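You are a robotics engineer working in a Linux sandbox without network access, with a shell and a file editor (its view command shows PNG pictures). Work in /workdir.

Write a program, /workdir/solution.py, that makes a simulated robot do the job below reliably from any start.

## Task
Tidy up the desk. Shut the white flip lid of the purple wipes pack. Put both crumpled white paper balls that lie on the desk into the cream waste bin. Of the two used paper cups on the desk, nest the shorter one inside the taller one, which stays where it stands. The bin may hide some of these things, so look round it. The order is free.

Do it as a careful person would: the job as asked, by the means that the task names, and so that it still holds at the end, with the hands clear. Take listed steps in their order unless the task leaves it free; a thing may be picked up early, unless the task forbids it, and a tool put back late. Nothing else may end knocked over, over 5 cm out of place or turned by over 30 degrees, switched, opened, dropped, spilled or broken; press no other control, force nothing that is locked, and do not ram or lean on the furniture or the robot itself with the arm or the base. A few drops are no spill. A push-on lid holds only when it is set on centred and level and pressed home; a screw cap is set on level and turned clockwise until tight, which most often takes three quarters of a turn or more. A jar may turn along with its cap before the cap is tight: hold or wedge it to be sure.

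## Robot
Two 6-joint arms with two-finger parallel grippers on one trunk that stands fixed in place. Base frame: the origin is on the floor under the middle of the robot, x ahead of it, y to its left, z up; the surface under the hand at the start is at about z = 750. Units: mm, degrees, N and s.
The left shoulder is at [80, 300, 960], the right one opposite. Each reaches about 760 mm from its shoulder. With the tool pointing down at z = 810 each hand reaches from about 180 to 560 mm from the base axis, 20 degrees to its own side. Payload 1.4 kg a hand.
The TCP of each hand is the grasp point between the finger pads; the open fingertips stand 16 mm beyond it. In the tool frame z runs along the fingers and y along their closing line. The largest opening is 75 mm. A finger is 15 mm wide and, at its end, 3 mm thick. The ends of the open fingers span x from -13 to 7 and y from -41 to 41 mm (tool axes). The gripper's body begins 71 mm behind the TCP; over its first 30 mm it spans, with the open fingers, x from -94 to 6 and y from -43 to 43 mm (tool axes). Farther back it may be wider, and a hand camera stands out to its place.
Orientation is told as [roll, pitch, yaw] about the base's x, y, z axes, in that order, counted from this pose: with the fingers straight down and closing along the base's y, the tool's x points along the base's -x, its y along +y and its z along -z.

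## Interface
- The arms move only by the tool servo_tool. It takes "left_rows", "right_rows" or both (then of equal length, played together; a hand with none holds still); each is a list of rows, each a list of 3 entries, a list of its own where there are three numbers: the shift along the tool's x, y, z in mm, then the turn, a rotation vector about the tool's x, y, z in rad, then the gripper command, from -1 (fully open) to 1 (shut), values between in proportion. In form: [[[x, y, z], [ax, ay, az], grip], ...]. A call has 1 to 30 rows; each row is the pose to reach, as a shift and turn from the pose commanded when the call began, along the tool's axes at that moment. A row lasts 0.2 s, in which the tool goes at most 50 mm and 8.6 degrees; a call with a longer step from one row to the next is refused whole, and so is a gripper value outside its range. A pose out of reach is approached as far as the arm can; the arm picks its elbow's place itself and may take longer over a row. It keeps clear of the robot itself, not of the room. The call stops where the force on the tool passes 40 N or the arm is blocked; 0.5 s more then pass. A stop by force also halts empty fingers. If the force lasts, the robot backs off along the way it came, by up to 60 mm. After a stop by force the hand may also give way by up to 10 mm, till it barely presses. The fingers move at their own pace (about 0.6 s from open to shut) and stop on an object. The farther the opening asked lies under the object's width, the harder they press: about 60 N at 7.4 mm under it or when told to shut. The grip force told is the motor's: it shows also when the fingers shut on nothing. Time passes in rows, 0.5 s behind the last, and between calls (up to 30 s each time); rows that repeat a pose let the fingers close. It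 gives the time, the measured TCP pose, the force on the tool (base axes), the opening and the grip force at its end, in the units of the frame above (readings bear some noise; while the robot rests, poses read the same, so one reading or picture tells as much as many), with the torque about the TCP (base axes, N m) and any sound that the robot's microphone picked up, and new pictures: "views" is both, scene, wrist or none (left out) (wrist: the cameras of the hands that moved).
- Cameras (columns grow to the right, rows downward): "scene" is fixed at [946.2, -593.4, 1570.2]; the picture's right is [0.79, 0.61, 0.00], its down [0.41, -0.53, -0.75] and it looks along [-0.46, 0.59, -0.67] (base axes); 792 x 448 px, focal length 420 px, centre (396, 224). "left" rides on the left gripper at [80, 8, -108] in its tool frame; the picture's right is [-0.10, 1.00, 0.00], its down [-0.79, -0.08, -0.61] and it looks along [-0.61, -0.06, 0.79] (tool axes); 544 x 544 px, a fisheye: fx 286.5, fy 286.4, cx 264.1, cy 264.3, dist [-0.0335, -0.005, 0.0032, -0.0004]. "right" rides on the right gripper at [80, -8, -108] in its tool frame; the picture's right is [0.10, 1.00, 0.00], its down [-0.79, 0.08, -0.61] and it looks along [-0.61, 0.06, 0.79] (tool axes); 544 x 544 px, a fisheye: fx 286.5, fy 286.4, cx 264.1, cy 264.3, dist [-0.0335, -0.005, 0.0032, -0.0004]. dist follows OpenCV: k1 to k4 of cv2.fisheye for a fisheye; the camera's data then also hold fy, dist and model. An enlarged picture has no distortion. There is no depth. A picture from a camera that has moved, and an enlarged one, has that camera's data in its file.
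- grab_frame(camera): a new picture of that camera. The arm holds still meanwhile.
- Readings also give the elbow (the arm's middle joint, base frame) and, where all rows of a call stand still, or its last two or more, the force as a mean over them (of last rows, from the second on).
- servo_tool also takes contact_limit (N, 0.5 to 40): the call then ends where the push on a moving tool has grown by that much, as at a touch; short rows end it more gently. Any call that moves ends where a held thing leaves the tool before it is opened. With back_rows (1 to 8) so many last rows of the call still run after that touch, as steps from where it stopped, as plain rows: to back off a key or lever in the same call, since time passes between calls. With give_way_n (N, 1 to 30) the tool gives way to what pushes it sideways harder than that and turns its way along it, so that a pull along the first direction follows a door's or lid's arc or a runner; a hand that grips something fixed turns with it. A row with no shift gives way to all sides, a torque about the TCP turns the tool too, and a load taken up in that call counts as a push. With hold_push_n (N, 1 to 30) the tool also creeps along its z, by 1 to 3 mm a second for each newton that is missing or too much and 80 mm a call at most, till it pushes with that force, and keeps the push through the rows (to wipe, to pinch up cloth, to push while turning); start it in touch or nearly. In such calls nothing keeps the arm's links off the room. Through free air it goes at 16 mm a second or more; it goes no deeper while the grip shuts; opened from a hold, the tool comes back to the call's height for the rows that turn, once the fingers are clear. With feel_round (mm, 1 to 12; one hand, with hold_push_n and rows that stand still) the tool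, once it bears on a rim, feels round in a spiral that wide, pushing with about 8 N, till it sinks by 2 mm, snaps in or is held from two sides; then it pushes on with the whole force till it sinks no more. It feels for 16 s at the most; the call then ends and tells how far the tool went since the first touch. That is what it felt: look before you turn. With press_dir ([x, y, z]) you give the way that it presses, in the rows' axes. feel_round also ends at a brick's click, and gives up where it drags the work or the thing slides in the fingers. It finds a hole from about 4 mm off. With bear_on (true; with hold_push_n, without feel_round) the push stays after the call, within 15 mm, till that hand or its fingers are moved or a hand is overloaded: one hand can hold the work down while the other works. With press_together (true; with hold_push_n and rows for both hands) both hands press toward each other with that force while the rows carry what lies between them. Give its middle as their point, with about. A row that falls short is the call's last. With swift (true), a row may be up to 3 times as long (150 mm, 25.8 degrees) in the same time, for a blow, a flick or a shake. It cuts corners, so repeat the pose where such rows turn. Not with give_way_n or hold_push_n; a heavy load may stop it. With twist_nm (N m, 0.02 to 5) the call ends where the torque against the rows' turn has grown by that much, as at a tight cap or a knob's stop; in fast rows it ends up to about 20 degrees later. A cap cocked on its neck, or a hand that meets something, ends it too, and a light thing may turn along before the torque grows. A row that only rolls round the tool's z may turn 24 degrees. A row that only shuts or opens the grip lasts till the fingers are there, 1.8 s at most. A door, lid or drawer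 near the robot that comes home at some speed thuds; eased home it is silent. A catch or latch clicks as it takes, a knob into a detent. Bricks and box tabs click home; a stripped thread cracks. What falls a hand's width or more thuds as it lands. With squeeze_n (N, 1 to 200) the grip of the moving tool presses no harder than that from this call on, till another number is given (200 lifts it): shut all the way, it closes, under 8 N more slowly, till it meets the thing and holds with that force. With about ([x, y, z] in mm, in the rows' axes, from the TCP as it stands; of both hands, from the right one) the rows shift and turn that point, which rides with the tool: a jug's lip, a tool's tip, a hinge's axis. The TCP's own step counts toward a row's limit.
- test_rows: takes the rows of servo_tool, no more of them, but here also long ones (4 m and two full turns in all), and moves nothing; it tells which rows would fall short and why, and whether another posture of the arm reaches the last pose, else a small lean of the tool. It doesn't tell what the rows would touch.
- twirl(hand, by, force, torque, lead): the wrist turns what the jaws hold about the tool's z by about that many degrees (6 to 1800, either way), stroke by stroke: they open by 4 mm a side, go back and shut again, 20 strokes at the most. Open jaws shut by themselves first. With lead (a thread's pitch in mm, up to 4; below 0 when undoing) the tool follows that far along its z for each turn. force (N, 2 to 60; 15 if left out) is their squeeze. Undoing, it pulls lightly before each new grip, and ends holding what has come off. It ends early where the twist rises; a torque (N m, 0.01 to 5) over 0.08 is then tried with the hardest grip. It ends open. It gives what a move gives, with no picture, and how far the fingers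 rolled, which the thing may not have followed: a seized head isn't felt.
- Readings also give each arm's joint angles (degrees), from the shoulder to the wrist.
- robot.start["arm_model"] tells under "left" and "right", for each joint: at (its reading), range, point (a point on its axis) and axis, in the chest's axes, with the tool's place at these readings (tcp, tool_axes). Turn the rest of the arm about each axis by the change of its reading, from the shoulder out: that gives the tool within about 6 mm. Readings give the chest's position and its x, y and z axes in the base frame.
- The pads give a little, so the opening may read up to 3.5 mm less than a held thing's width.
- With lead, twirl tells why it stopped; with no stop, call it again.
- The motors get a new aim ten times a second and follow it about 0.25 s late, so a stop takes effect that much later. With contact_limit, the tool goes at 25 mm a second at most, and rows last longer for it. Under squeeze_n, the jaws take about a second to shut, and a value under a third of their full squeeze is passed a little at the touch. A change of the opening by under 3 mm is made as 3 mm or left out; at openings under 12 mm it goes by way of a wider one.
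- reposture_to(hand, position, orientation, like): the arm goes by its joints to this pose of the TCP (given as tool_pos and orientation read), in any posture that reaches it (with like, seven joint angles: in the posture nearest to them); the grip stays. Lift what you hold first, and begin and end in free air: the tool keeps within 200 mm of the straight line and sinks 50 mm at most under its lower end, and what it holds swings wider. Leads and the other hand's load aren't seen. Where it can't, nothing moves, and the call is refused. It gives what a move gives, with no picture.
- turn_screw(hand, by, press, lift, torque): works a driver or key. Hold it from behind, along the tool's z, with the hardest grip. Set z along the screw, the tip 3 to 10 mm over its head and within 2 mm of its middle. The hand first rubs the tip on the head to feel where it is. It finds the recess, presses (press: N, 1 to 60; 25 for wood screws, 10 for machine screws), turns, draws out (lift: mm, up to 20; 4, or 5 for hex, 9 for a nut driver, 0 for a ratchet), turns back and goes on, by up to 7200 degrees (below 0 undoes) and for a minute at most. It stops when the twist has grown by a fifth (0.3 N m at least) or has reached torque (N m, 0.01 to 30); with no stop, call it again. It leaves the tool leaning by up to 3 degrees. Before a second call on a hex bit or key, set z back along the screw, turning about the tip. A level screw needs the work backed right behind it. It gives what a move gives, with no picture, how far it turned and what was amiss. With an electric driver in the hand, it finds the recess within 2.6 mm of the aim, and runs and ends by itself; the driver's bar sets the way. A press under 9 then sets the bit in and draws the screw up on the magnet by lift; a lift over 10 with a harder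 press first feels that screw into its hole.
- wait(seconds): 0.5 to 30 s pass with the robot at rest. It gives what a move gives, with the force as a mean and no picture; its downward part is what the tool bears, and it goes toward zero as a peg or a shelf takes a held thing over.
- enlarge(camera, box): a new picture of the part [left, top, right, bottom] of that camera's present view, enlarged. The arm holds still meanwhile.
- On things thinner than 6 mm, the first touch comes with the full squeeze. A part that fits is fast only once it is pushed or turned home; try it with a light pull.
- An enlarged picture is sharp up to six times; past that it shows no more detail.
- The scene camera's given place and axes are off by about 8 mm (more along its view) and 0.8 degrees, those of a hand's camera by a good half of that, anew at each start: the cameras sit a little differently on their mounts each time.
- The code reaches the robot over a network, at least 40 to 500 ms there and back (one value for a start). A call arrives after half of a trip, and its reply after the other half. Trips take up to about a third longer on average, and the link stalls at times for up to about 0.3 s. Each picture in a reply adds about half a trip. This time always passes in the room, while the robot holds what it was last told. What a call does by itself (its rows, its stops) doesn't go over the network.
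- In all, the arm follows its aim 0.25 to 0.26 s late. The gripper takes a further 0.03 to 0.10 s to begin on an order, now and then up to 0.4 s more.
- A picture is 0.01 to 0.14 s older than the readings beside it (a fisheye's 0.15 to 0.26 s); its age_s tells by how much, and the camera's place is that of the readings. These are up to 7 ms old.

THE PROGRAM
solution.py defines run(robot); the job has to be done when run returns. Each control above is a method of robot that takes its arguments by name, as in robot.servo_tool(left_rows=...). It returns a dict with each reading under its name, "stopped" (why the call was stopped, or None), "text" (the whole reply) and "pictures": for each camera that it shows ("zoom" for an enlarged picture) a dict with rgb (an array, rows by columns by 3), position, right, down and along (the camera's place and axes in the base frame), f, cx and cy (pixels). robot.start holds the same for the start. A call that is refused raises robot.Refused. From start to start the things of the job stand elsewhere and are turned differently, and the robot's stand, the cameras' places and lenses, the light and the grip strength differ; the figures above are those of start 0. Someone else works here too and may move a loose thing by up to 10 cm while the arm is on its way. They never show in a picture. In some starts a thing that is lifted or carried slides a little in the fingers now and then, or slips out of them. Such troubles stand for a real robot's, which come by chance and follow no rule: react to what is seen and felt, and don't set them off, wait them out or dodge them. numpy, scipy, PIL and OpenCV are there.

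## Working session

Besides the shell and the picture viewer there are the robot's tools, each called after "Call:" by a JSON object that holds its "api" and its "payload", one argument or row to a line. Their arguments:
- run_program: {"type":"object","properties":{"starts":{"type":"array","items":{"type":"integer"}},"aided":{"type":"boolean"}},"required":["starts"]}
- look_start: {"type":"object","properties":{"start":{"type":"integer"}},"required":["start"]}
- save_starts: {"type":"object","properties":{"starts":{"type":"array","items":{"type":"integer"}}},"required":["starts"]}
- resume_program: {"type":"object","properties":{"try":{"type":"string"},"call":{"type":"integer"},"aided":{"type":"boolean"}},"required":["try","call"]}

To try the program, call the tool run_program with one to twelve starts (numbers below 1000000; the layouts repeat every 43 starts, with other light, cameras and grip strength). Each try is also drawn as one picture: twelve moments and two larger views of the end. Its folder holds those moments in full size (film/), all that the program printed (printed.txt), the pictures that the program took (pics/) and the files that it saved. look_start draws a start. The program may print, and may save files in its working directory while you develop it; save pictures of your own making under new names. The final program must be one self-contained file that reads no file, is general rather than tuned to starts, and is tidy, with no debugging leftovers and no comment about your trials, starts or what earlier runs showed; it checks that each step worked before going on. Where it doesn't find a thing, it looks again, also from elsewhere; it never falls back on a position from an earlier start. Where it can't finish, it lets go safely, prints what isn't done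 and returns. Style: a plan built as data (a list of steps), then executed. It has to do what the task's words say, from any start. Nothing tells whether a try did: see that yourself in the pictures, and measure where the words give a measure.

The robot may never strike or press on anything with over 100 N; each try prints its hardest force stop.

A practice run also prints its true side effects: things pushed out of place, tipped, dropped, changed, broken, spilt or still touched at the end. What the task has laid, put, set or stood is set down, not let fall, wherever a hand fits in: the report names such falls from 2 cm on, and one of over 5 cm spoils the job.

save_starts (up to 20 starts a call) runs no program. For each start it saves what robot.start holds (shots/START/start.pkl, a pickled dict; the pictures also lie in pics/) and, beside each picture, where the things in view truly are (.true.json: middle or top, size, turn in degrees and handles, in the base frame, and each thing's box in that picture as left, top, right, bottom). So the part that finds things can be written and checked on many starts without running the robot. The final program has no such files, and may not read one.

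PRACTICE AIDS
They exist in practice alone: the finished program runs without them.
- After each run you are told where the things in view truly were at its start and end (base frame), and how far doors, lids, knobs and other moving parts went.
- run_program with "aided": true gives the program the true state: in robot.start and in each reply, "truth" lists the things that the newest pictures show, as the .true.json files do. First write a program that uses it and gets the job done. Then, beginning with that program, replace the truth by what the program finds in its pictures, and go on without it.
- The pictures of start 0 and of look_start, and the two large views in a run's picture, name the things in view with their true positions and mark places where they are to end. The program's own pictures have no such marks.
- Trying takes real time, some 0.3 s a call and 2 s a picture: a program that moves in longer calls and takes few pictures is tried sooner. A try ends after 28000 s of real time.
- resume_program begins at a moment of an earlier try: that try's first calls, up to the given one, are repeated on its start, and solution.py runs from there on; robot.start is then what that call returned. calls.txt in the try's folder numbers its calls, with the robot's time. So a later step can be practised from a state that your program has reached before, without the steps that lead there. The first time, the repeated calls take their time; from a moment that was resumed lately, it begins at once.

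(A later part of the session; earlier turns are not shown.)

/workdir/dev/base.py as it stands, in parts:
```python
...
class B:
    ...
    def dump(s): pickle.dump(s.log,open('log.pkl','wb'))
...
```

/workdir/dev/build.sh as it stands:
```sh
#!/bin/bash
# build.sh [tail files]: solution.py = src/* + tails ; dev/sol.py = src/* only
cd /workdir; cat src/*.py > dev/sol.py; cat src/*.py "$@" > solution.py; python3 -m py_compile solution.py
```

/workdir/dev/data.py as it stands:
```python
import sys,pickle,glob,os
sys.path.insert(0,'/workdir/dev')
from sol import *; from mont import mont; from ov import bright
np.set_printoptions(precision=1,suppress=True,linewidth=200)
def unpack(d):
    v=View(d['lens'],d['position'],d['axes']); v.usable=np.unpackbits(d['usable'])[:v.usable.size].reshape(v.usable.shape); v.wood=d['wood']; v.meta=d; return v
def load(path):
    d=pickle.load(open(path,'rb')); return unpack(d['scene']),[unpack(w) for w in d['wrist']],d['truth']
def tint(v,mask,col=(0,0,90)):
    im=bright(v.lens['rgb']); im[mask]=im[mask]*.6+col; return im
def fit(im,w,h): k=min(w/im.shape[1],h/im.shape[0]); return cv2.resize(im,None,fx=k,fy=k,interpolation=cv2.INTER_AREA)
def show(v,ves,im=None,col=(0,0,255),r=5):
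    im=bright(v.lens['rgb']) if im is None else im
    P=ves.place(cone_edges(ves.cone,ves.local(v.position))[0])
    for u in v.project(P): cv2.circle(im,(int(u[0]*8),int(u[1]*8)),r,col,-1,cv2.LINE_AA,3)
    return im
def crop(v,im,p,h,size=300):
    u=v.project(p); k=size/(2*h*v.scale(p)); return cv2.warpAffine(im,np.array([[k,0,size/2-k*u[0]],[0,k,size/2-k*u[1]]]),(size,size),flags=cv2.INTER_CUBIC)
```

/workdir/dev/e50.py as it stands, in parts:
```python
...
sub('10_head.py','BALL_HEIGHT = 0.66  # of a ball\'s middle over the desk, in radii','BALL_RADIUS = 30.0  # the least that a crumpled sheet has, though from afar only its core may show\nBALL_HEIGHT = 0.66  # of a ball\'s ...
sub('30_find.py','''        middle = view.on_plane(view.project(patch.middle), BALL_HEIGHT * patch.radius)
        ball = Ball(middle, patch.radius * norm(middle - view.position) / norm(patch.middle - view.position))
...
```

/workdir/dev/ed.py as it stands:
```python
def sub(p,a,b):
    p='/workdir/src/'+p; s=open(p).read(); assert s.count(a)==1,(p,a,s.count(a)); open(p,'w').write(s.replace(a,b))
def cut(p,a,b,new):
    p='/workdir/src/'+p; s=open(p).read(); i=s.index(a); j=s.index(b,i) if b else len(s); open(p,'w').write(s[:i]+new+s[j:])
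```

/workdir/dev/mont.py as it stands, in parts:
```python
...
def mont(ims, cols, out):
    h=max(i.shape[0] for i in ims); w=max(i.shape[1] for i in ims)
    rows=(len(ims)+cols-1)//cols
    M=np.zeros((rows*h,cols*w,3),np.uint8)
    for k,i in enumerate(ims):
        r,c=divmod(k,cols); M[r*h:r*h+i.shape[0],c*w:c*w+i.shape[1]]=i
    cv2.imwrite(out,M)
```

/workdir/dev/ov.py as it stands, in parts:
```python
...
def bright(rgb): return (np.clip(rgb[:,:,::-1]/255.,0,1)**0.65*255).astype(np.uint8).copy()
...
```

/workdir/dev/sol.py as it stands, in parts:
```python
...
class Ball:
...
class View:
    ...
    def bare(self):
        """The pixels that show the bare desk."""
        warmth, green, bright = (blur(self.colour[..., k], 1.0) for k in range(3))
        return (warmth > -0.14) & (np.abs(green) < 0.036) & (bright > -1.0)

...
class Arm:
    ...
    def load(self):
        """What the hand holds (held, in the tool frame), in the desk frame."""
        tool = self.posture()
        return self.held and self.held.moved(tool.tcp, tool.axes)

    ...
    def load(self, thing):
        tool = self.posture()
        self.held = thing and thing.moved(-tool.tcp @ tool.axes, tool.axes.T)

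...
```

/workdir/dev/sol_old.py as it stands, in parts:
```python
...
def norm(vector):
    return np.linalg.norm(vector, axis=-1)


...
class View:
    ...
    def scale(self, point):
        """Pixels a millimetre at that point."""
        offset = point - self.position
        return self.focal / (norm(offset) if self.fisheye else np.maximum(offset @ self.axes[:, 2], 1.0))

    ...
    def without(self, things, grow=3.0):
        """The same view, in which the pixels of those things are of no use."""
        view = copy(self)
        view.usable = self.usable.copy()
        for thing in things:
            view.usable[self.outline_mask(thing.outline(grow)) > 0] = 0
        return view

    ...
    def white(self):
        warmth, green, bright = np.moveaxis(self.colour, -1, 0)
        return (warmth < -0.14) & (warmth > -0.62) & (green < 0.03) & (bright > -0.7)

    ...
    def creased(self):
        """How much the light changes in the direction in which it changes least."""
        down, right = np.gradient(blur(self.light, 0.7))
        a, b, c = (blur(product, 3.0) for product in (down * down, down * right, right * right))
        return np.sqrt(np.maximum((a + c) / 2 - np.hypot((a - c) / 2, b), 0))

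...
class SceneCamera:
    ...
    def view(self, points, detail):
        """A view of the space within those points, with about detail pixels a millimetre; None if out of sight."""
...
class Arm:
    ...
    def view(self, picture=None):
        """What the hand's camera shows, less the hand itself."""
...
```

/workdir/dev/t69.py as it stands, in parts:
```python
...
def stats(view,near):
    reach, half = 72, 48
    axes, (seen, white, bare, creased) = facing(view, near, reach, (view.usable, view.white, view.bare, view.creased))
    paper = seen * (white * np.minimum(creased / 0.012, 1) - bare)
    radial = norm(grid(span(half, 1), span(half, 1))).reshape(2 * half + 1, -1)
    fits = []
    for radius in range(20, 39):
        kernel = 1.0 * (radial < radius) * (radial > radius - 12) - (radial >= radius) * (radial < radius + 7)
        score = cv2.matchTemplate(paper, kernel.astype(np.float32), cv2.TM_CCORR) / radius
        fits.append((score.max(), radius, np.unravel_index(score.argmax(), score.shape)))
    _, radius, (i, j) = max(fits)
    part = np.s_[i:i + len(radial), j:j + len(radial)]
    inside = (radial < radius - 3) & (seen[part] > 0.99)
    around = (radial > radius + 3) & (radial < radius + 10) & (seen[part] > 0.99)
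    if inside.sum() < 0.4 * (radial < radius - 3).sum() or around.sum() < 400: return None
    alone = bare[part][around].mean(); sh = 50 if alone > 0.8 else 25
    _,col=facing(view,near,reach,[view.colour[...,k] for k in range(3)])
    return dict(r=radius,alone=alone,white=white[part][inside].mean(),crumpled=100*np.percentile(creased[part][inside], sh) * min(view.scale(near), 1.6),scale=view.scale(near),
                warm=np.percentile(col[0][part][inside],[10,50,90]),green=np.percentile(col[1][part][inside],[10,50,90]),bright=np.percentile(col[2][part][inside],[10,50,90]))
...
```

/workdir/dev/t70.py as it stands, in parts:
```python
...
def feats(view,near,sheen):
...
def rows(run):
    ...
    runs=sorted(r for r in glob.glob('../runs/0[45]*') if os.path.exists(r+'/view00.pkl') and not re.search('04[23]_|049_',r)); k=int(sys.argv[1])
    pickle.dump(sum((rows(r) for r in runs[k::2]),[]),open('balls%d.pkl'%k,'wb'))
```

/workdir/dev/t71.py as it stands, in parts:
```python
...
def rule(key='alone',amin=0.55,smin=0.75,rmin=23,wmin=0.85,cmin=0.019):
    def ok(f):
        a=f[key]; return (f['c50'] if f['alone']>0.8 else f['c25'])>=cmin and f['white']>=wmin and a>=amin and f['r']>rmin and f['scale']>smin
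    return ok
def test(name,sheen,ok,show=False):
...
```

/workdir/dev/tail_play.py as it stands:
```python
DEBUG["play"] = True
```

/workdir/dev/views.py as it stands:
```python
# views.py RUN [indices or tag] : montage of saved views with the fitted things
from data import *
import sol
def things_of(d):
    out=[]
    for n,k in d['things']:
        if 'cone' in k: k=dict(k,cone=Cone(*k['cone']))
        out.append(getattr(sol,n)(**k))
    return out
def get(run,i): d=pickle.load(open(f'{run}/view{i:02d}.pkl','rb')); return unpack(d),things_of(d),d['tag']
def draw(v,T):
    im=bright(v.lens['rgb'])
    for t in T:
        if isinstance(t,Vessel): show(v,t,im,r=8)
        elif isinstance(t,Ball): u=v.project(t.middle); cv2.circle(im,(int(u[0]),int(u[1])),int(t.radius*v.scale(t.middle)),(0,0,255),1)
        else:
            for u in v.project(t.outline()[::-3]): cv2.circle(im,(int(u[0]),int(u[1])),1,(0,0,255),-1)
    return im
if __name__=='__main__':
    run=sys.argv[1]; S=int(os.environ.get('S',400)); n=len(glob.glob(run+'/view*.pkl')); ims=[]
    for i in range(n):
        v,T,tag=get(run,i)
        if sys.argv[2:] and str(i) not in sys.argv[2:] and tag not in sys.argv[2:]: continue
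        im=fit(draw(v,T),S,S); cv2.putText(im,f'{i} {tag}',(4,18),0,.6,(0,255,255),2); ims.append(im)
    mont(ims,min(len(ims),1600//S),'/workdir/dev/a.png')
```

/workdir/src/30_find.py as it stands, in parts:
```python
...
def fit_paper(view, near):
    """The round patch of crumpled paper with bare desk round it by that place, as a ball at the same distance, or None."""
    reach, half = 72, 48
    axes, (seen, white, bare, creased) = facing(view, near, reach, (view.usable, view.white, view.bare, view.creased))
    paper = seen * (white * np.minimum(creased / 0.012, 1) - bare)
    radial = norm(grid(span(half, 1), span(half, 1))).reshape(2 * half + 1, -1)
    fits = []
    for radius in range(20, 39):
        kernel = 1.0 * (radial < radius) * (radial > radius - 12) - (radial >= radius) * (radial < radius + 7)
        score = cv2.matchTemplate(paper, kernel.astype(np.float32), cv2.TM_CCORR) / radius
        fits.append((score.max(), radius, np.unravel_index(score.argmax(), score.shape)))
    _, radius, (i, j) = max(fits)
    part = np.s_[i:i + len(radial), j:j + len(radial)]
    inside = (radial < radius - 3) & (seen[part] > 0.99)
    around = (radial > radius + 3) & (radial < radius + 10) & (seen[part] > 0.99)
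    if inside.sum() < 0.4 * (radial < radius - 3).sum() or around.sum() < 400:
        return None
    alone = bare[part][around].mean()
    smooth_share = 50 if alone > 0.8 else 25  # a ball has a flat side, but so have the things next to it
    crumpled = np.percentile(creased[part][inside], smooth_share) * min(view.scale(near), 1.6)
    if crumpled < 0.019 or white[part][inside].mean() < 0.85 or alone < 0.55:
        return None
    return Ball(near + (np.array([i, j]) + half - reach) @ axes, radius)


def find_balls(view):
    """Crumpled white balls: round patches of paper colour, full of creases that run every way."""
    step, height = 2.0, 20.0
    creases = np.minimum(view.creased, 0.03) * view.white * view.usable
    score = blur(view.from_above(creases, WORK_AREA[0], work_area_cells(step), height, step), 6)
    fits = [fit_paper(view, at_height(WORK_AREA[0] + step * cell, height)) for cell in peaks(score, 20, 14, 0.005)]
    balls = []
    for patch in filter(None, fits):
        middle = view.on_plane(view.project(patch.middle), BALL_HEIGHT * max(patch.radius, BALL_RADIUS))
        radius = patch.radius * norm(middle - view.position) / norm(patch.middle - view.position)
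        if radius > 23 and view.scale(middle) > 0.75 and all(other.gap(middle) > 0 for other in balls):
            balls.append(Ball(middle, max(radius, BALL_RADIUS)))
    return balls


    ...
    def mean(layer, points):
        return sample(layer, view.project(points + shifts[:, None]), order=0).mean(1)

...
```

```bash
cd /workdir/dev; cat > /tmp/e.py <<'EOF'
from ed import *
sub('30_find.py','''    """The round patch of crumpled paper with bare desk round it by that place, as a ball at the same distance, or None."""
''','''    """The round patch of crumpled paper with the desk round it by that place, as a ball at the same distance, or None."""
''')
sub('30_find.py','''    paper = seen * (white * np.minimum(creased / 0.012, 1) - bare)
''','''    creased *= min(view.scale(near), 1.6)
    paper = seen * (white * np.minimum(creased / 0.012 - 1, 1) - bare)
    desk = np.maximum(bare, white * (creased < 0.008))  # glare turns the desk white but leaves it smooth
''')
sub('30_find.py','''    crumpled = np.percentile(creased[part][inside], smooth_share) * min(view.scale(near), 1.6)
    if crumpled < 0.019 or white[part][inside].mean() < 0.85 or alone < 0.55:
''','''    crumpled = np.percentile(creased[part][inside], smooth_share) > (0.019 if alone > 0.55 else 0.024)
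    if not crumpled or white[part][inside].mean() < 0.85 or desk[part][around].mean() < 0.55:
''')
sub('30_find.py','view.scale(middle) > 0.75 and all','view.scale(middle) > 0.65 and all')
EOF
PYTHONPATH=. python3 /tmp/e.py; bash build.sh dev/tail_play.py; python3 t69.py ../runs/051_start955583 "[526.7,171.1,769.8]" | cut -c1-70; cat > t74.py <<'EOF'
# old against new find_balls on the older runs (with rolled and dropped balls)
from views import *
import sol_old
runs=sorted(r for r in glob.glob('../runs/0[234]*') if os.path.exists(r+'/view00.pkl') and (r[8:11]<'040' or r[8:11] in('042','043'))); n=0
for r in runs[int(sys.argv[1])::2]:
    for l in open(r+'/out.txt'):
        if l.startswith('[view') and l.split()[2] in('survey]','round]'):
            try: v,T,tag=get(r,int(l.split()[1]))
            except Exception: continue
            w=v.without([t for t in T if not isinstance(t,Ball)]); a,b=sol_old.find_balls(w),find_balls(w); n+=1
            lost=[x.middle for x in a if all(norm(x.middle-y.middle)>12 for y in b)]; new=[x.middle for x in b if all(norm(x.middle-y.middle)>12 for y in a)]
            if lost or new: print(r[8:],l.strip(),'lost',lost,'new',new,flush=True)
print(n)
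EOF
export OMP_NUM_THREADS=1; (python3 t74.py 0 > /tmp/a.txt & python3 t74.py 1 > /tmp/b.txt; wait); cat /tmp/a.txt /tmp/b.txt | sed 's/array//g' | head -70
```

```text
0 survey [array([ 761., -342.,  772.])] {'r': 20, 'alone': 0.938000023
1 round [] {'r': 33, 'alone': 0.3790000081062317, 'white': 0.972000002
2 round [] {'r': 23, 'alone': 0.4440000057220459, 'white': 0.878000020
3 round [] {'r': 20, 'alone': 0.8429999947547913, 'white': 0.741999983
4 round [array([518., 177., 772.])] {'r': 32, 'alone': 0.7229999899864
5 round [] {'r': 20, 'alone': 0.5339999794960022, 'white': 0.978999972
6 round [array([527., 171., 770.])] {'r': 28, 'alone': 0.8119999766349
7 round [] None
8 round [array([ 761., -338.,  772.])] None
021_start1 [view 1 round] lost [] new [([496.7, 147.2, 769.8])]
021_start30 [view 4 round] lost [] new [([ 753.7, -287.7,  771.8])]
021_start30 [view 37 round] lost [] new [([ 754. , -286.2,  771.8])]
021_start9 [view 1 round] lost [] new [([550.9, 204. , 769.8])]
021_start9 [view 2 round] lost [] new [([539.8, 216.2, 773.1])]
021_start9 [view 4 round] lost [] new [([ 778.6, -303.1,  770.5])]
029_start30 [view 1 round] lost [] new [([522.9, 219.3, 771.8])]
029_start30 [view 4 round] lost [] new [([ 753.3, -286.8,  771.8])]
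029_start9 [view 1 round] lost [] new [([548.9, 208.4, 771.1])]
029_start9 [view 2 round] lost [] new [([540.7, 216.4, 773.1])]
029_start9 [view 4 round] lost [] new [([ 776.6, -303.6,  771.1])]
035_start23 [view 1 round] lost [] new [([489.4, 202.9, 770.5])]
035_start23 [view 2 round] lost [([474. , 202.5, 769.8])] new [([484.2, 212.4, 771.8])]
035_start25 [view 1 round] lost [] new [([481.4, 262.1, 771.8])]
035_start27 [view 1 round] lost [] new [([432. , 194.1, 770.5])]
035_start27 [view 3 round] lost [] new [([ 658. , -303.6,  771.8])]
035_start29 [view 1 round] lost [] new [([505.6, 198.9, 771.1])]
035_start29 [view 2 round] lost [] new [([508.1, 204.5, 771.8])]
036_start19 [view 1 round] lost [] new [([548.7, 257. , 771.1])]
036_start19 [view 2 round] lost [] new [([550.1, 257.9, 771.8])]
036_start19 [view 4 round] lost [] new [([ 782.6, -250.9,  772.4])]
042_start23 [view 1 round] lost [] new [([488.7, 203.3, 769.8])]
042_start23 [view 2 round] lost [([474.8, 203.4, 769.8])] new [([484. , 211.8, 771.8])]
043_start24 [view 3 round] lost [] new [([ 674.9, -290. ,  771.8])]
170
021_start17 [view 1 round] lost [] new [([545.2, 214.6, 772.4])]
021_start17 [view 2 round] lost [] new [([545.5, 216.3, 771.8])]
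021_start17 [view 4 round] lost [] new [([ 783.6, -295.6,  771.8])]
029_start2 [view 1 round] lost [] new [([487.4, 202.6, 772.4])]
029_start2 [view 2 round] lost [] new [([494.3, 189.4, 771.1])]
032_start9 [view 1 round] lost [] new [([538.4, 211.2, 771.1])]
032_start9 [view 4 round] lost [] new [([ 779.2, -302.6,  771.1])]
034_start16 [view 1 round] lost [] new [([487.7, 207.9, 771.1])]
034_start9 [view 1 round] lost [] new [([538.4, 210.2, 771.8])]
034_start9 [view 2 round] lost [] new [([540.2, 215.8, 773.1])]
034_start9 [view 4 round] lost [] new [([ 778.9, -301.9,  771.1])]
035_start24 [view 3 round] lost [] new [([ 677. , -290.2,  771.8])]
035_start26 [view 1 round] lost [] new [([480.6, 211.3, 771.8])]
035_start28 [view 1 round] lost [([490.4, 178.1, 769.8])] new [([505.6, 176. , 769.8])]
035_start28 [view 2 round] lost [] new [([498.2, 187.7, 771.1])]
035_start9 [view 1 round] lost [] new [([548.8, 209.7, 769.8])]
035_start9 [view 4 round] lost [] new [([ 778.3, -302.9,  771.1])]
036_start27 [view 1 round] lost [] new [([432.4, 192.7, 770.5])]
036_start27 [view 3 round] lost [] new [([ 659.2, -302. ,  771.8])]
037_start27 [view 1 round] lost [] new [([433.1, 187.5, 769.8])]
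037_start27 [view 3 round] lost [] new [([ 658.8, -303.3,  771.8])]
043_start23 [view 1 round] lost [] new [([486.9, 198.5, 769.8])]
043_start23 [view 2 round] lost [([474.8, 203.4, 769.8])] new [([482.9, 213.2, 771.8])]
043_start25 [view 1 round] lost [] new [([482. , 262.4, 771.8])]
043_start29 [view 1 round] lost [] new [([503.5, 203.8, 773.1])]
043_start29 [view 2 round] lost [] new [([509.6, 198.3, 770.5])]
145
```

```bash
cd /workdir/dev; cat > t75.py <<'EOF'
from t71 import *
miss=0
for d in D:
    if d['masked'] and d['tag']=='round':
        for b in d['present']:
            C=[f for f in d['C'][1] if norm(f['middle']-b)<40]
            if not any(rule(smin=0.65)(f) or rule('al8',0.55,0.65,cmin=0.024)(f) for f in C):
                f=min(C,key=lambda f:norm(f['middle']-b)) if C else {}
                print(d['run'][8:],d['i'],b.round(),*['%s %.3g'%(k,f[k]) for k in ('r','scale','alone','al8','al11','white','c25','vis') if f])
EOF
python3 t75.py | awk 'NR<=55'
```

```text
040_start3014 2 [485. 136. 770.] r 31.7 scale 0.782 alone 0.657 al8 0.902 al11 0.931 white 0.834 c25 0.04 vis 1
041_start34 3 [ 724. -305.  772.] r 33.8 scale 0.611 alone 0.935 al8 0.935 al11 0.935 white 0.993 c25 0.0277 vis 0.62
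041_start40 1 [432. 177. 770.] r 34.6 scale 0.811 alone 0.478 al8 0.877 al11 0.953 white 0.74 c25 0.0317 vis 1
041_start40 2 [432. 177. 770.] r 32.9 scale 0.85 alone 0.983 al8 0.983 al11 0.983 white 0.569 c25 0.0438 vis 1
041_start42 1 [465. 169. 770.] r 27.8 scale 0.761 alone 0.202 al8 0.545 al11 0.618 white 0.979 c25 0.0281 vis 1
041_start42 2 [465. 169. 770.] r 31.6 scale 0.851 alone 0.796 al8 0.978 al11 0.988 white 0.792 c25 0.0459 vis 1
044_start14359 2 [442. 163. 770.] r 31.7 scale 0.838 alone 0.987 al8 0.987 al11 0.987 white 0.793 c25 0.0358 vis 1
044_start221452 3 [ 715. -302.  772.] r 33.4 scale 0.632 alone 0.976 al8 0.976 al11 0.976 white 0.923 c25 0.0324 vis 1
044_start382187 2 [488. 219. 770.] r 32.6 scale 0.935 alone 0.599 al8 0.705 al11 0.905 white 0.818 c25 0.039 vis 1
044_start4351 1 [501. 163. 770.] r 25.9 scale 0.732 alone 0.173 al8 0.402 al11 0.504 white 0.996 c25 0.0276 vis 1
044_start4351 3 [ 728. -342.  772.] r 30.4 scale 0.623 alone 0.964 al8 0.964 al11 0.964 white 0.982 c25 0.0266 vis 0.975
044_start868686 1 [473. 243. 770.] r 30.3 scale 0.878 alone 0.255 al8 0.536 al11 0.642 white 0.989 c25 0.0267 vis 1
044_start868686 3 [ 708. -275.  772.] r 29.6 scale 0.628 alone 0.741 al8 0.741 al11 0.741 white 0.995 c25 0.0239 vis 1
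045_start185814 3 [ 721. -305.  772.] r 31.9 scale 0.616 alone 0.995 al8 0.995 al11 0.995 white 0.977 c25 0.0239 vis 1
045_start33418 1 [489. 220. 770.] r 28.1 scale 0.79 alone 0.135 al8 0.391 al11 0.515 white 1 c25 0.0357 vis 1
045_start33418 2 [489. 220. 770.] r 33.5 scale 0.925 alone 0.598 al8 0.949 al11 0.985 white 0.846 c25 0.0389 vis 1
045_start33418 3 [ 729. -286.  772.] r 32.6 scale 0.602 alone 0.939 al8 0.939 al11 0.939 white 0.973 c25 0.0249 vis 0.86
046_start13386 1 [439. 153. 770.] r 33.1 scale 0.773 alone 0.434 al8 0.848 al11 0.94 white 0.78 c25 0.0331 vis 1
046_start13386 2 [439. 153. 770.] r 31.5 scale 0.811 alone 0.874 al8 0.966 al11 0.982 white 0.768 c25 0.046 vis 1
046_start649359 5 [ 710. -306.  772.] r 31.7 scale 0.636 alone 0.936 al8 0.936 al11 0.936 white 0.971 c25 0.0249 vis 1
047_start17695 1 [503. 152. 770.] r 33.3 scale 0.724 alone 0.507 al8 0.66 al11 0.834 white 0.758 c25 0.0306 vis 1
047_start17695 2 [503. 152. 770.] r 32.6 scale 0.803 alone 0.622 al8 0.788 al11 0.925 white 0.728 c25 0.0415 vis 1
047_start305629 3 [ 718. -315.  772.] r 32.9 scale 0.642 alone 0.975 al8 0.975 al11 0.975 white 0.98 c25 0.0222 vis 1
047_start42035 2 [440. 193. 770.] r 31 scale 0.873 alone 0.931 al8 0.946 al11 0.972 white 0.829 c25 0.0454 vis 1
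047_start653668 1 [486. 253. 770.] r 29.4 scale 0.876 alone 0.13 al8 0.463 al11 0.588 white 0.994 c25 0.0274 vis 1
047_start653668 3 [ 715. -247.  772.] r 32.4 scale 0.594 alone 0.964 al8 0.964 al11 0.964 white 0.926 c25 0.0223 vis 0.927
051_start402014 3 [ 738. -304.  772.] r 33 scale 0.613 alone 0.976 al8 0.976 al11 0.976 white 0.984 c25 0.0298 vis 0.747
051_start700116 2 [508. 209. 770.] r 30.1 scale 0.891 alone 0.994 al8 0.994 al11 0.994 white 0.836 c25 0.0443 vis 1
051_start955583 1 [527. 171. 770.] r 28.6 scale 0.711 alone 0.158 al8 0.353 al11 0.463 white 0.988 c25 0.0315 vis 1
051_start955583 2 [527. 171. 770.] r 26.7 scale 0.791 alone 0.219 al8 0.498 al11 0.565 white 0.975 c25 0.0291 vis 1
051_start955583 7 [ 761. -342.  772.] r 29.3 scale 0.592 alone 0.967 al8 0.967 al11 0.967 white 0.99 c25 0.021 vis 0.923
040_start2003 3 [ 720. -249.  772.] r 30.9 scale 0.604 alone 0.901 al8 0.901 al11 0.901 white 0.981 c25 0.0237 vis 0.945
040_start4012 1 [443. 143. 770.] r 33.3 scale 0.769 alone 0.393 al8 0.823 al11 0.922 white 0.781 c25 0.0364 vis 1
040_start4012 2 [443. 143. 770.] r 31.2 scale 0.809 alone 0.848 al8 0.957 al11 0.983 white 0.708 c25 0.048 vis 1
040_start6010 2 [486. 198. 770.] r 31.5 scale 0.886 alone 0.999 al8 0.999 al11 0.999 white 0.776 c25 0.0452 vis 1
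041_start35 3 [ 722. -299.  772.] r 31.8 scale 0.617 alone 0.964 al8 0.964 al11 0.964 white 0.982 c25 0.0295 vis 0.969
041_start39 3 [ 710. -245.  772.] r 32.6 scale 0.599 alone 0.932 al8 0.932 al11 0.932 white 0.966 c25 0.0215 vis 1
044_start100844 1 [539. 207. 770.] r 30.2 scale 0.754 alone 0.286 al8 0.531 al11 0.601 white 0.991 c25 0.0356 vis 1
044_start100844 2 [539. 207. 770.] r 33.7 scale 0.891 alone 0.37 al8 0.891 al11 0.952 white 0.838 c25 0.0392 vis 1
044_start185822 2 [522. 254. 770.] r 31.4 scale 0.962 alone 0.369 al8 0.416 al11 0.633 white 0.95 c25 0.0428 vis 1
044_start33412 3 [ 712. -346.  772.] r 32.6 scale 0.639 alone 0.975 al8 0.975 al11 0.975 white 0.992 c25 0.0288 vis 0.697
044_start516033 2 [484. 208. 770.] r 31.7 scale 0.919 alone 0.998 al8 0.998 al11 0.998 white 0.806 c25 0.0418 vis 1
045_start185822 2 [522. 254. 770.] r 33.6 scale 0.987 alone 0.513 al8 0.549 al11 0.783 white 0.874 c25 0.0444 vis 1
045_start382187 2 [488. 219. 770.] r 33.4 scale 0.937 alone 0.603 al8 0.737 al11 0.948 white 0.82 c25 0.0381 vis 1
046_start105149 3 [ 721. -291.  772.] r 32.5 scale 0.617 alone 0.963 al8 0.963 al11 0.963 white 0.929 c25 0.0201 vis 1
046_start185822 2 [522. 254. 770.] r 30.7 scale 0.957 alone 0.363 al8 0.405 al11 0.601 white 0.966 c25 0.0448 vis 1
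047_start109458 3 [ 730. -305.  772.] r 32 scale 0.609 alone 0.944 al8 0.944 al11 0.944 white 0.977 c25 0.0281 vis 1
047_start194429 3 [ 730. -297.  772.] r 32 scale 0.606 alone 0.988 al8 0.988 al11 0.988 white 0.968 c25 0.0274 vis 1
051_start310020 2 [485. 209. 770.] r 31.4 scale 0.927 alone 0.994 al8 0.994 al11 0.994 white 0.8 c25 0.0375 vis 1
051_start503000 3 [ 706. -287.  772.] r 32.5 scale 0.637 alone 0.921 al8 0.921 al11 0.921 white 0.994 c25 0.0283 vis 0.822
```

```bash
cd /workdir/dev; cat > t76.py <<'EOF'
from t71 import *
def mk(w,c2=0.024):
    def ok(f):
        c=f['c50'] if f['alone']>0.8 else f['c25']
        return c>(0.019 if f['alone']>0.55 and f['white']>0.85 else c2) and f['white']>w and f['al8']>0.55 and f['r']>23 and f['scale']>0.65
    return ok
for w in (0.85,0.75,0.7,0.6,0.5,0.3):
    for c2 in (0.024,0.028): test('w%.2f c%.3f'%(w,c2),1,mk(w,c2),w==0.3 and c2==0.024)
EOF
python3 t76.py | cut -c1-330
```

```text
w0.85 c0.024 {'survey': '254/255', 'round': '154/204'} fp 0 + 0 err [ 5.5 10.5 14.5]
w0.85 c0.028 {'survey': '254/255', 'round': '145/204'} fp 0 + 0 err [ 4.9  9.9 14.5]
w0.75 c0.024 {'survey': '254/255', 'round': '173/204'} fp 0 + 0 err [ 6.6 11.9 14.5]
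w0.75 c0.028 {'survey': '254/255', 'round': '165/204'} fp 0 + 0 err [ 6.6 12.1 14.5]
w0.70 c0.024 {'survey': '254/255', 'round': '176/204'} fp 0 + 0 err [ 6.8 12.3 14.5]
w0.70 c0.028 {'survey': '254/255', 'round': '168/204'} fp 0 + 0 err [ 6.7 12.5 14.5]
w0.60 c0.024 {'survey': '254/255', 'round': '176/204'} fp 0 + 0 err [ 6.8 12.3 14.5]
w0.60 c0.028 {'survey': '254/255', 'round': '168/204'} fp 0 + 0 err [ 6.7 12.5 14.5]
w0.50 c0.024 {'survey': '254/255', 'round': '177/204'} fp 0 + 0 err [ 6.9 12.7 14.5]
w0.50 c0.028 {'survey': '254/255', 'round': '169/204'} fp 0 + 0 err [ 6.8 12.7 14.5]
w0.30 c0.024 {'survey': '254/255', 'round': '177/204'} fp 0 + 0 err [ 6.9 12.7 14.5]
w0.30 c0.028 {'survey': '254/255', 'round': '169/204'} fp 0 + 0 err [ 6.8 12.7 14.5]
```

```bash
cd /workdir/dev; cat > /tmp/e.py <<'EOF'
from ed import *
cut('30_find.py','    alone = bare[part][around].mean()','    return Ball(near +','''    alone, whiteness = bare[part][around].mean(), white[part][inside].mean()
    smooth_share = 50 if alone > 0.8 else 25  # a ball has a flat side, but so have the things next to it
    least_creased = 0.019 if alone > 0.55 and whiteness > 0.85 else 0.024
    if np.percentile(creased[part][inside], smooth_share) < least_creased or whiteness < 0.7 or desk[part][around].mean() < 0.55:
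        return None
''')
EOF
PYTHONPATH=. python3 /tmp/e.py; bash build.sh dev/tail_play.py; python3 final.py; export OMP_NUM_THREADS=1; (python3 t74.py 0 > /tmp/a.txt & python3 t74.py 1 > /tmp/b.txt; wait); cat /tmp/a.txt /tmp/b.txt | sed 's/array//g' | grep -v "round\] lost \[\] new \[(\[ *\(4[2-9]\|5[0-5]\).\.[0-9 ], *\(1[3-9]\|2[0-6]\)" | grep -v "round\] lost \[\] new \[(\[ *\(6[5-9]\|7[0-9]\).\.[0-9 ], *-\(2[4-9]\|3[0-5]\)"; python3 -c "
import random
random.seed(52)
for k in (37,8,40,9,1,14,26,42): b=random.randrange(1000,999000); print(b+(k-b)%43,end=', ')"
```

```text
1824 lines; longest 130 ; over 130: 0
034_start0 [view 2 round] lost [([486.7, 198.8, 769.8])] new [([494.1, 211.1, 772.4])]
035_start23 [view 2 round] lost [([474. , 202.5, 769.8])] new [([484.2, 212.4, 771.8])]
042_start23 [view 2 round] lost [([474.8, 203.4, 769.8])] new [([484. , 211.8, 771.8])]
170
035_start28 [view 1 round] lost [([490.4, 178.1, 769.8])] new [([505.6, 176. , 769.8])]
043_start23 [view 2 round] lost [([474.8, 203.4, 769.8])] new [([482.9, 213.2, 771.8])]
043_start23 [view 17 survey] lost [] new [([ 799.7, -503.5,  769.8])]
043_start23 [view 36 survey] lost [] new [([ 799.7, -503.5,  769.8])]
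145
282375, 58187, 923809, 761926, 538490, 508403, 897694, 988483, 
```

```bash
cd /workdir/dev; cat > t77.py <<'EOF'
from views import *
from t70 import feats
ims=[]
for r,i,p in (('043_start23',17,[799.7,-503.5,769.8]),('043_start23',36,[799.7,-503.5,769.8]),('041_start41',37,[875.6,-471.7,771])):
    v,T,_=get('../runs/'+r,i); p=np.array(p); w=v.without([t for t in T if not isinstance(t,Ball)])
    print({k:np.round(x,3).tolist() for k,x in feats(w,p,1).items()})
    ims+=[crop(v,bright(v.lens['rgb']),p,110,260),crop(v,np.dstack([w.white*255,w.bare*255,(1-w.usable)*255]).astype(np.uint8),p,110,260)]
mont(ims,6,'/workdir/dev/a.png')
EOF
python3 t77.py
```

```text
{'middle': [799.7, -503.5, 769.8], 'r': 26.0, 'scale': 1.483, 'alone': 0.5540000200271606, 'white': 0.7059999704360962, 'c25': 0.027000000700354576, 'c50': 0.052000001072883606, 'vis': 1.0, 'al8': 0.6150000095367432, 'al11': 0.6740000247955322, 'al14': 0.703000009059906, 'al18': 0.7229999899864197, 'dwarm': 0.32600000500679016}
{'middle': [799.7, -503.5, 769.8], 'r': 26.0, 'scale': 1.483, 'alone': 0.5529999732971191, 'white': 0.7059999704360962, 'c25': 0.027000000700354576, 'c50': 0.05299999937415123, 'vis': 1.0, 'al8': 0.6290000081062317, 'al11': 0.6779999732971191, 'al14': 0.7039999961853027, 'al18': 0.722000002861023, 'dwarm': 0.3269999921321869}
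{'middle': [875.62, -471.616, 771.12], 'r': 31.996, 'scale': 1.371, 'alone': 0.6660000085830688, 'white': 0.9539999961853027, 'c25': 0.01600000075995922, 'c50': 0.01899999938905239, 'vis': 1.0, 'al8': 0.6660000085830688, 'al11': 0.6660000085830688, 'al14': 0.6660000085830688, 'al18': 0.7170000076293945, 'dwarm': 0.296999990940094}
```

View /workdir/dev/a.png

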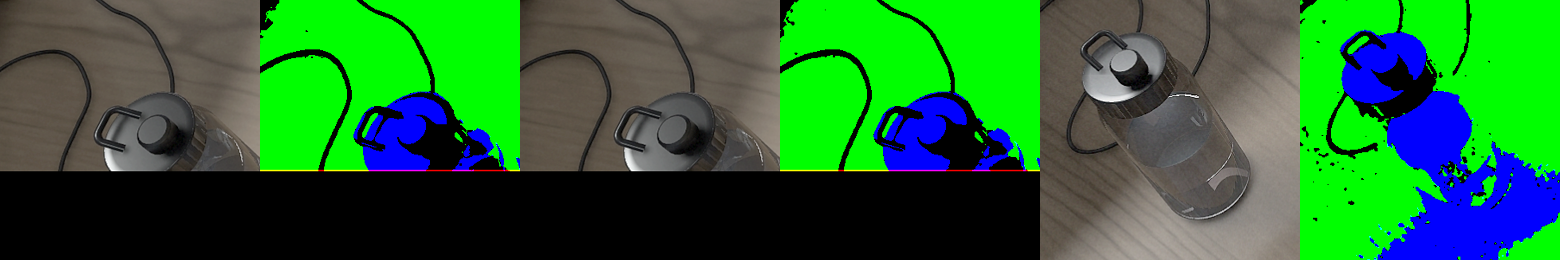

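```bash
cd /workdir/dev; cat > t78.py <<'EOF'
from t70 import *
runs=sorted(r for r in glob.glob('../runs/0[234]*') if os.path.exists(r+'/view00.pkl') and (r[8:11]<'040' or r[8:11] in('042','043'))); out=[]
for r in runs[int(sys.argv[1])::2]:
    try: out+=rows(r)
    except Exception as e: print(r,repr(e)[:80])
pickle.dump(out,open('balls%d.pkl'%(2+int(sys.argv[1])),'wb'))
EOF
export OMP_NUM_THREADS=1; (python3 t78.py 0 & python3 t78.py 1; wait); cat > t79.py <<'EOF'
import t71; from t71 import *
D+=pickle.load(open('balls2.pkl','rb'))+pickle.load(open('balls3.pkl','rb'))
def mk(c1,c2,tag=None):
    def ok(f): return (f['c50']>c1 if f['alone']>0.8 else f['c25']>c2) and f['white']>(0.85 if f['tag']=='survey' else 0.7) and f['al8']>0.55 and f['r']>23 and f['scale']>0.65
    return ok
for d in D:
    for f in d['C'][1]: f.update(tag=d['tag'],run=d['run'][8:],i=d['i'])
for c1,c2 in ((.019,.019),(.021,.021),(.022,.022),(.023,.023),(.025,.025)): test('%.3f %.3f'%(c1,c2),1,mk(c1,c2))
A=[f for d in D for f in d['C'][1] if mk(0,0)(f)]
for tag in ('survey','round'):
  for hi in (1,0):
    k='c50' if hi else 'c25'; S=[f for f in A if f['tag']==tag and (f['alone']>0.8)==hi]
    print(tag,k,'real',[(round(float(f[k]),4),f['run']) for f in sorted([f for f in S if f['err']<40],key=lambda f:f[k])[:12:3]],'\n    false',[(round(float(f[k]),4),f['run']) for f in sorted([f for f in S if f['err']>40],key=lambda f:-f[k])[:12:3]])
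EOF
python3 t79.py
```

```text
0.019 0.019 {'survey': '389/393', 'round': '272/317'} fp 0 + 3 err [ 7.2 12.3 15.4]
0.021 0.021 {'survey': '389/393', 'round': '272/317'} fp 0 + 0 err [ 7.2 12.3 15.4]
0.022 0.022 {'survey': '389/393', 'round': '272/317'} fp 0 + 0 err [ 7.2 12.3 15.4]
0.023 0.023 {'survey': '389/393', 'round': '272/317'} fp 0 + 0 err [ 7.2 12.3 15.4]
0.025 0.025 {'survey': '388/393', 'round': '270/317'} fp 0 + 0 err [ 7.2 12.3 15.4]
survey c50 real [(0.0236, '035_start9'), (0.0321, '035_start9'), (0.0335, '035_start9'), (0.0372, '029_start9')] 
    false [(0.0117, '051_start705031'), (0.0116, '051_start705031'), (0.0105, '045_start645053'), (0.0097, '047_start3813')]
survey c25 real [(0.0231, '035_start9'), (0.0266, '044_start100844'), (0.0288, '044_start645060'), (0.0291, '044_start645060')] 
    false [(0.0208, '045_start33418'), (0.017, '044_start14359'), (0.0164, '041_start41'), (0.0155, '044_start100844')]
round c50 real [(0.0255, '041_start42'), (0.0274, '044_start14359'), (0.0277, '041_start32'), (0.0282, '034_start22')] 
    false []
round c25 real [(0.0207, '047_start42035'), (0.0218, '041_start39'), (0.0228, '040_start5000'), (0.0228, '021_start17')] 
    false [(0.0181, '021_start30'), (0.013, '041_start37'), (0.0116, '044_start4351')]
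```

```bash
cd /workdir/dev; cat > /tmp/e.py <<'EOF'
from ed import *
cut('30_find.py','    alone, whiteness = bare[part]','    return Ball(near +','''    smooth_share = 50 if bare[part][around].mean() > 0.8 else 25  # a ball has a flat side, but so have the things next to it
    crumpled = np.percentile(creased[part][inside], smooth_share) > 0.022
    pale = white[part][inside].mean() > (0.7 if view.fisheye else 0.85)  # a hand's camera looks at the shaded side
    if not (crumpled and pale and desk[part][around].mean() > 0.55):
        return None
''')
EOF
PYTHONPATH=. python3 /tmp/e.py; bash build.sh dev/tail_play.py; python3 final.py; sed -n '/^def fit_paper/,/^def find_balls/p' final_solution.py
```

```text
1824 lines; longest 130 ; over 130: 0
def fit_paper(view, near):
    """The round patch of crumpled paper with the desk round it by that place, as a ball at the same distance, or None."""
    reach, half = 72, 48
    axes, (seen, white, bare, creased) = facing(view, near, reach, (view.usable, view.white, view.bare, view.creased))
    creased *= min(view.scale(near), 1.6)
    paper = seen * (white * np.minimum(creased / 0.012 - 1, 1) - bare)
    desk = np.maximum(bare, white * (creased < 0.008))  # glare turns the desk white but leaves it smooth
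    radial = norm(grid(span(half, 1), span(half, 1))).reshape(2 * half + 1, -1)
    fits = []
    for radius in range(20, 39):
        kernel = 1.0 * (radial < radius) * (radial > radius - 12) - (radial >= radius) * (radial < radius + 7)
        score = cv2.matchTemplate(paper, kernel.astype(np.float32), cv2.TM_CCORR) / radius
        fits.append((score.max(), radius, np.unravel_index(score.argmax(), score.shape)))
    _, radius, (i, j) = max(fits)
    part = np.s_[i:i + len(radial), j:j + len(radial)]
    inside = (radial < radius - 3) & (seen[part] > 0.99)
    around = (radial > radius + 3) & (radial < radius + 10) & (seen[part] > 0.99)
    if inside.sum() < 0.4 * (radial < radius - 3).sum() or around.sum() < 400:
        return None
    smooth_share = 50 if bare[part][around].mean() > 0.8 else 25  # a ball has a flat side, but so have the things next to it
    crumpled = np.percentile(creased[part][inside], smooth_share) > 0.022
    pale = white[part][inside].mean() > (0.7 if view.fisheye else 0.85)  # a hand's camera looks at the shaded side
    if not (crumpled and pale and desk[part][around].mean() > 0.55):
        return None
    return Ball(near + (np.array([i, j]) + half - reach) @ axes, radius)


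def find_balls(view):
```

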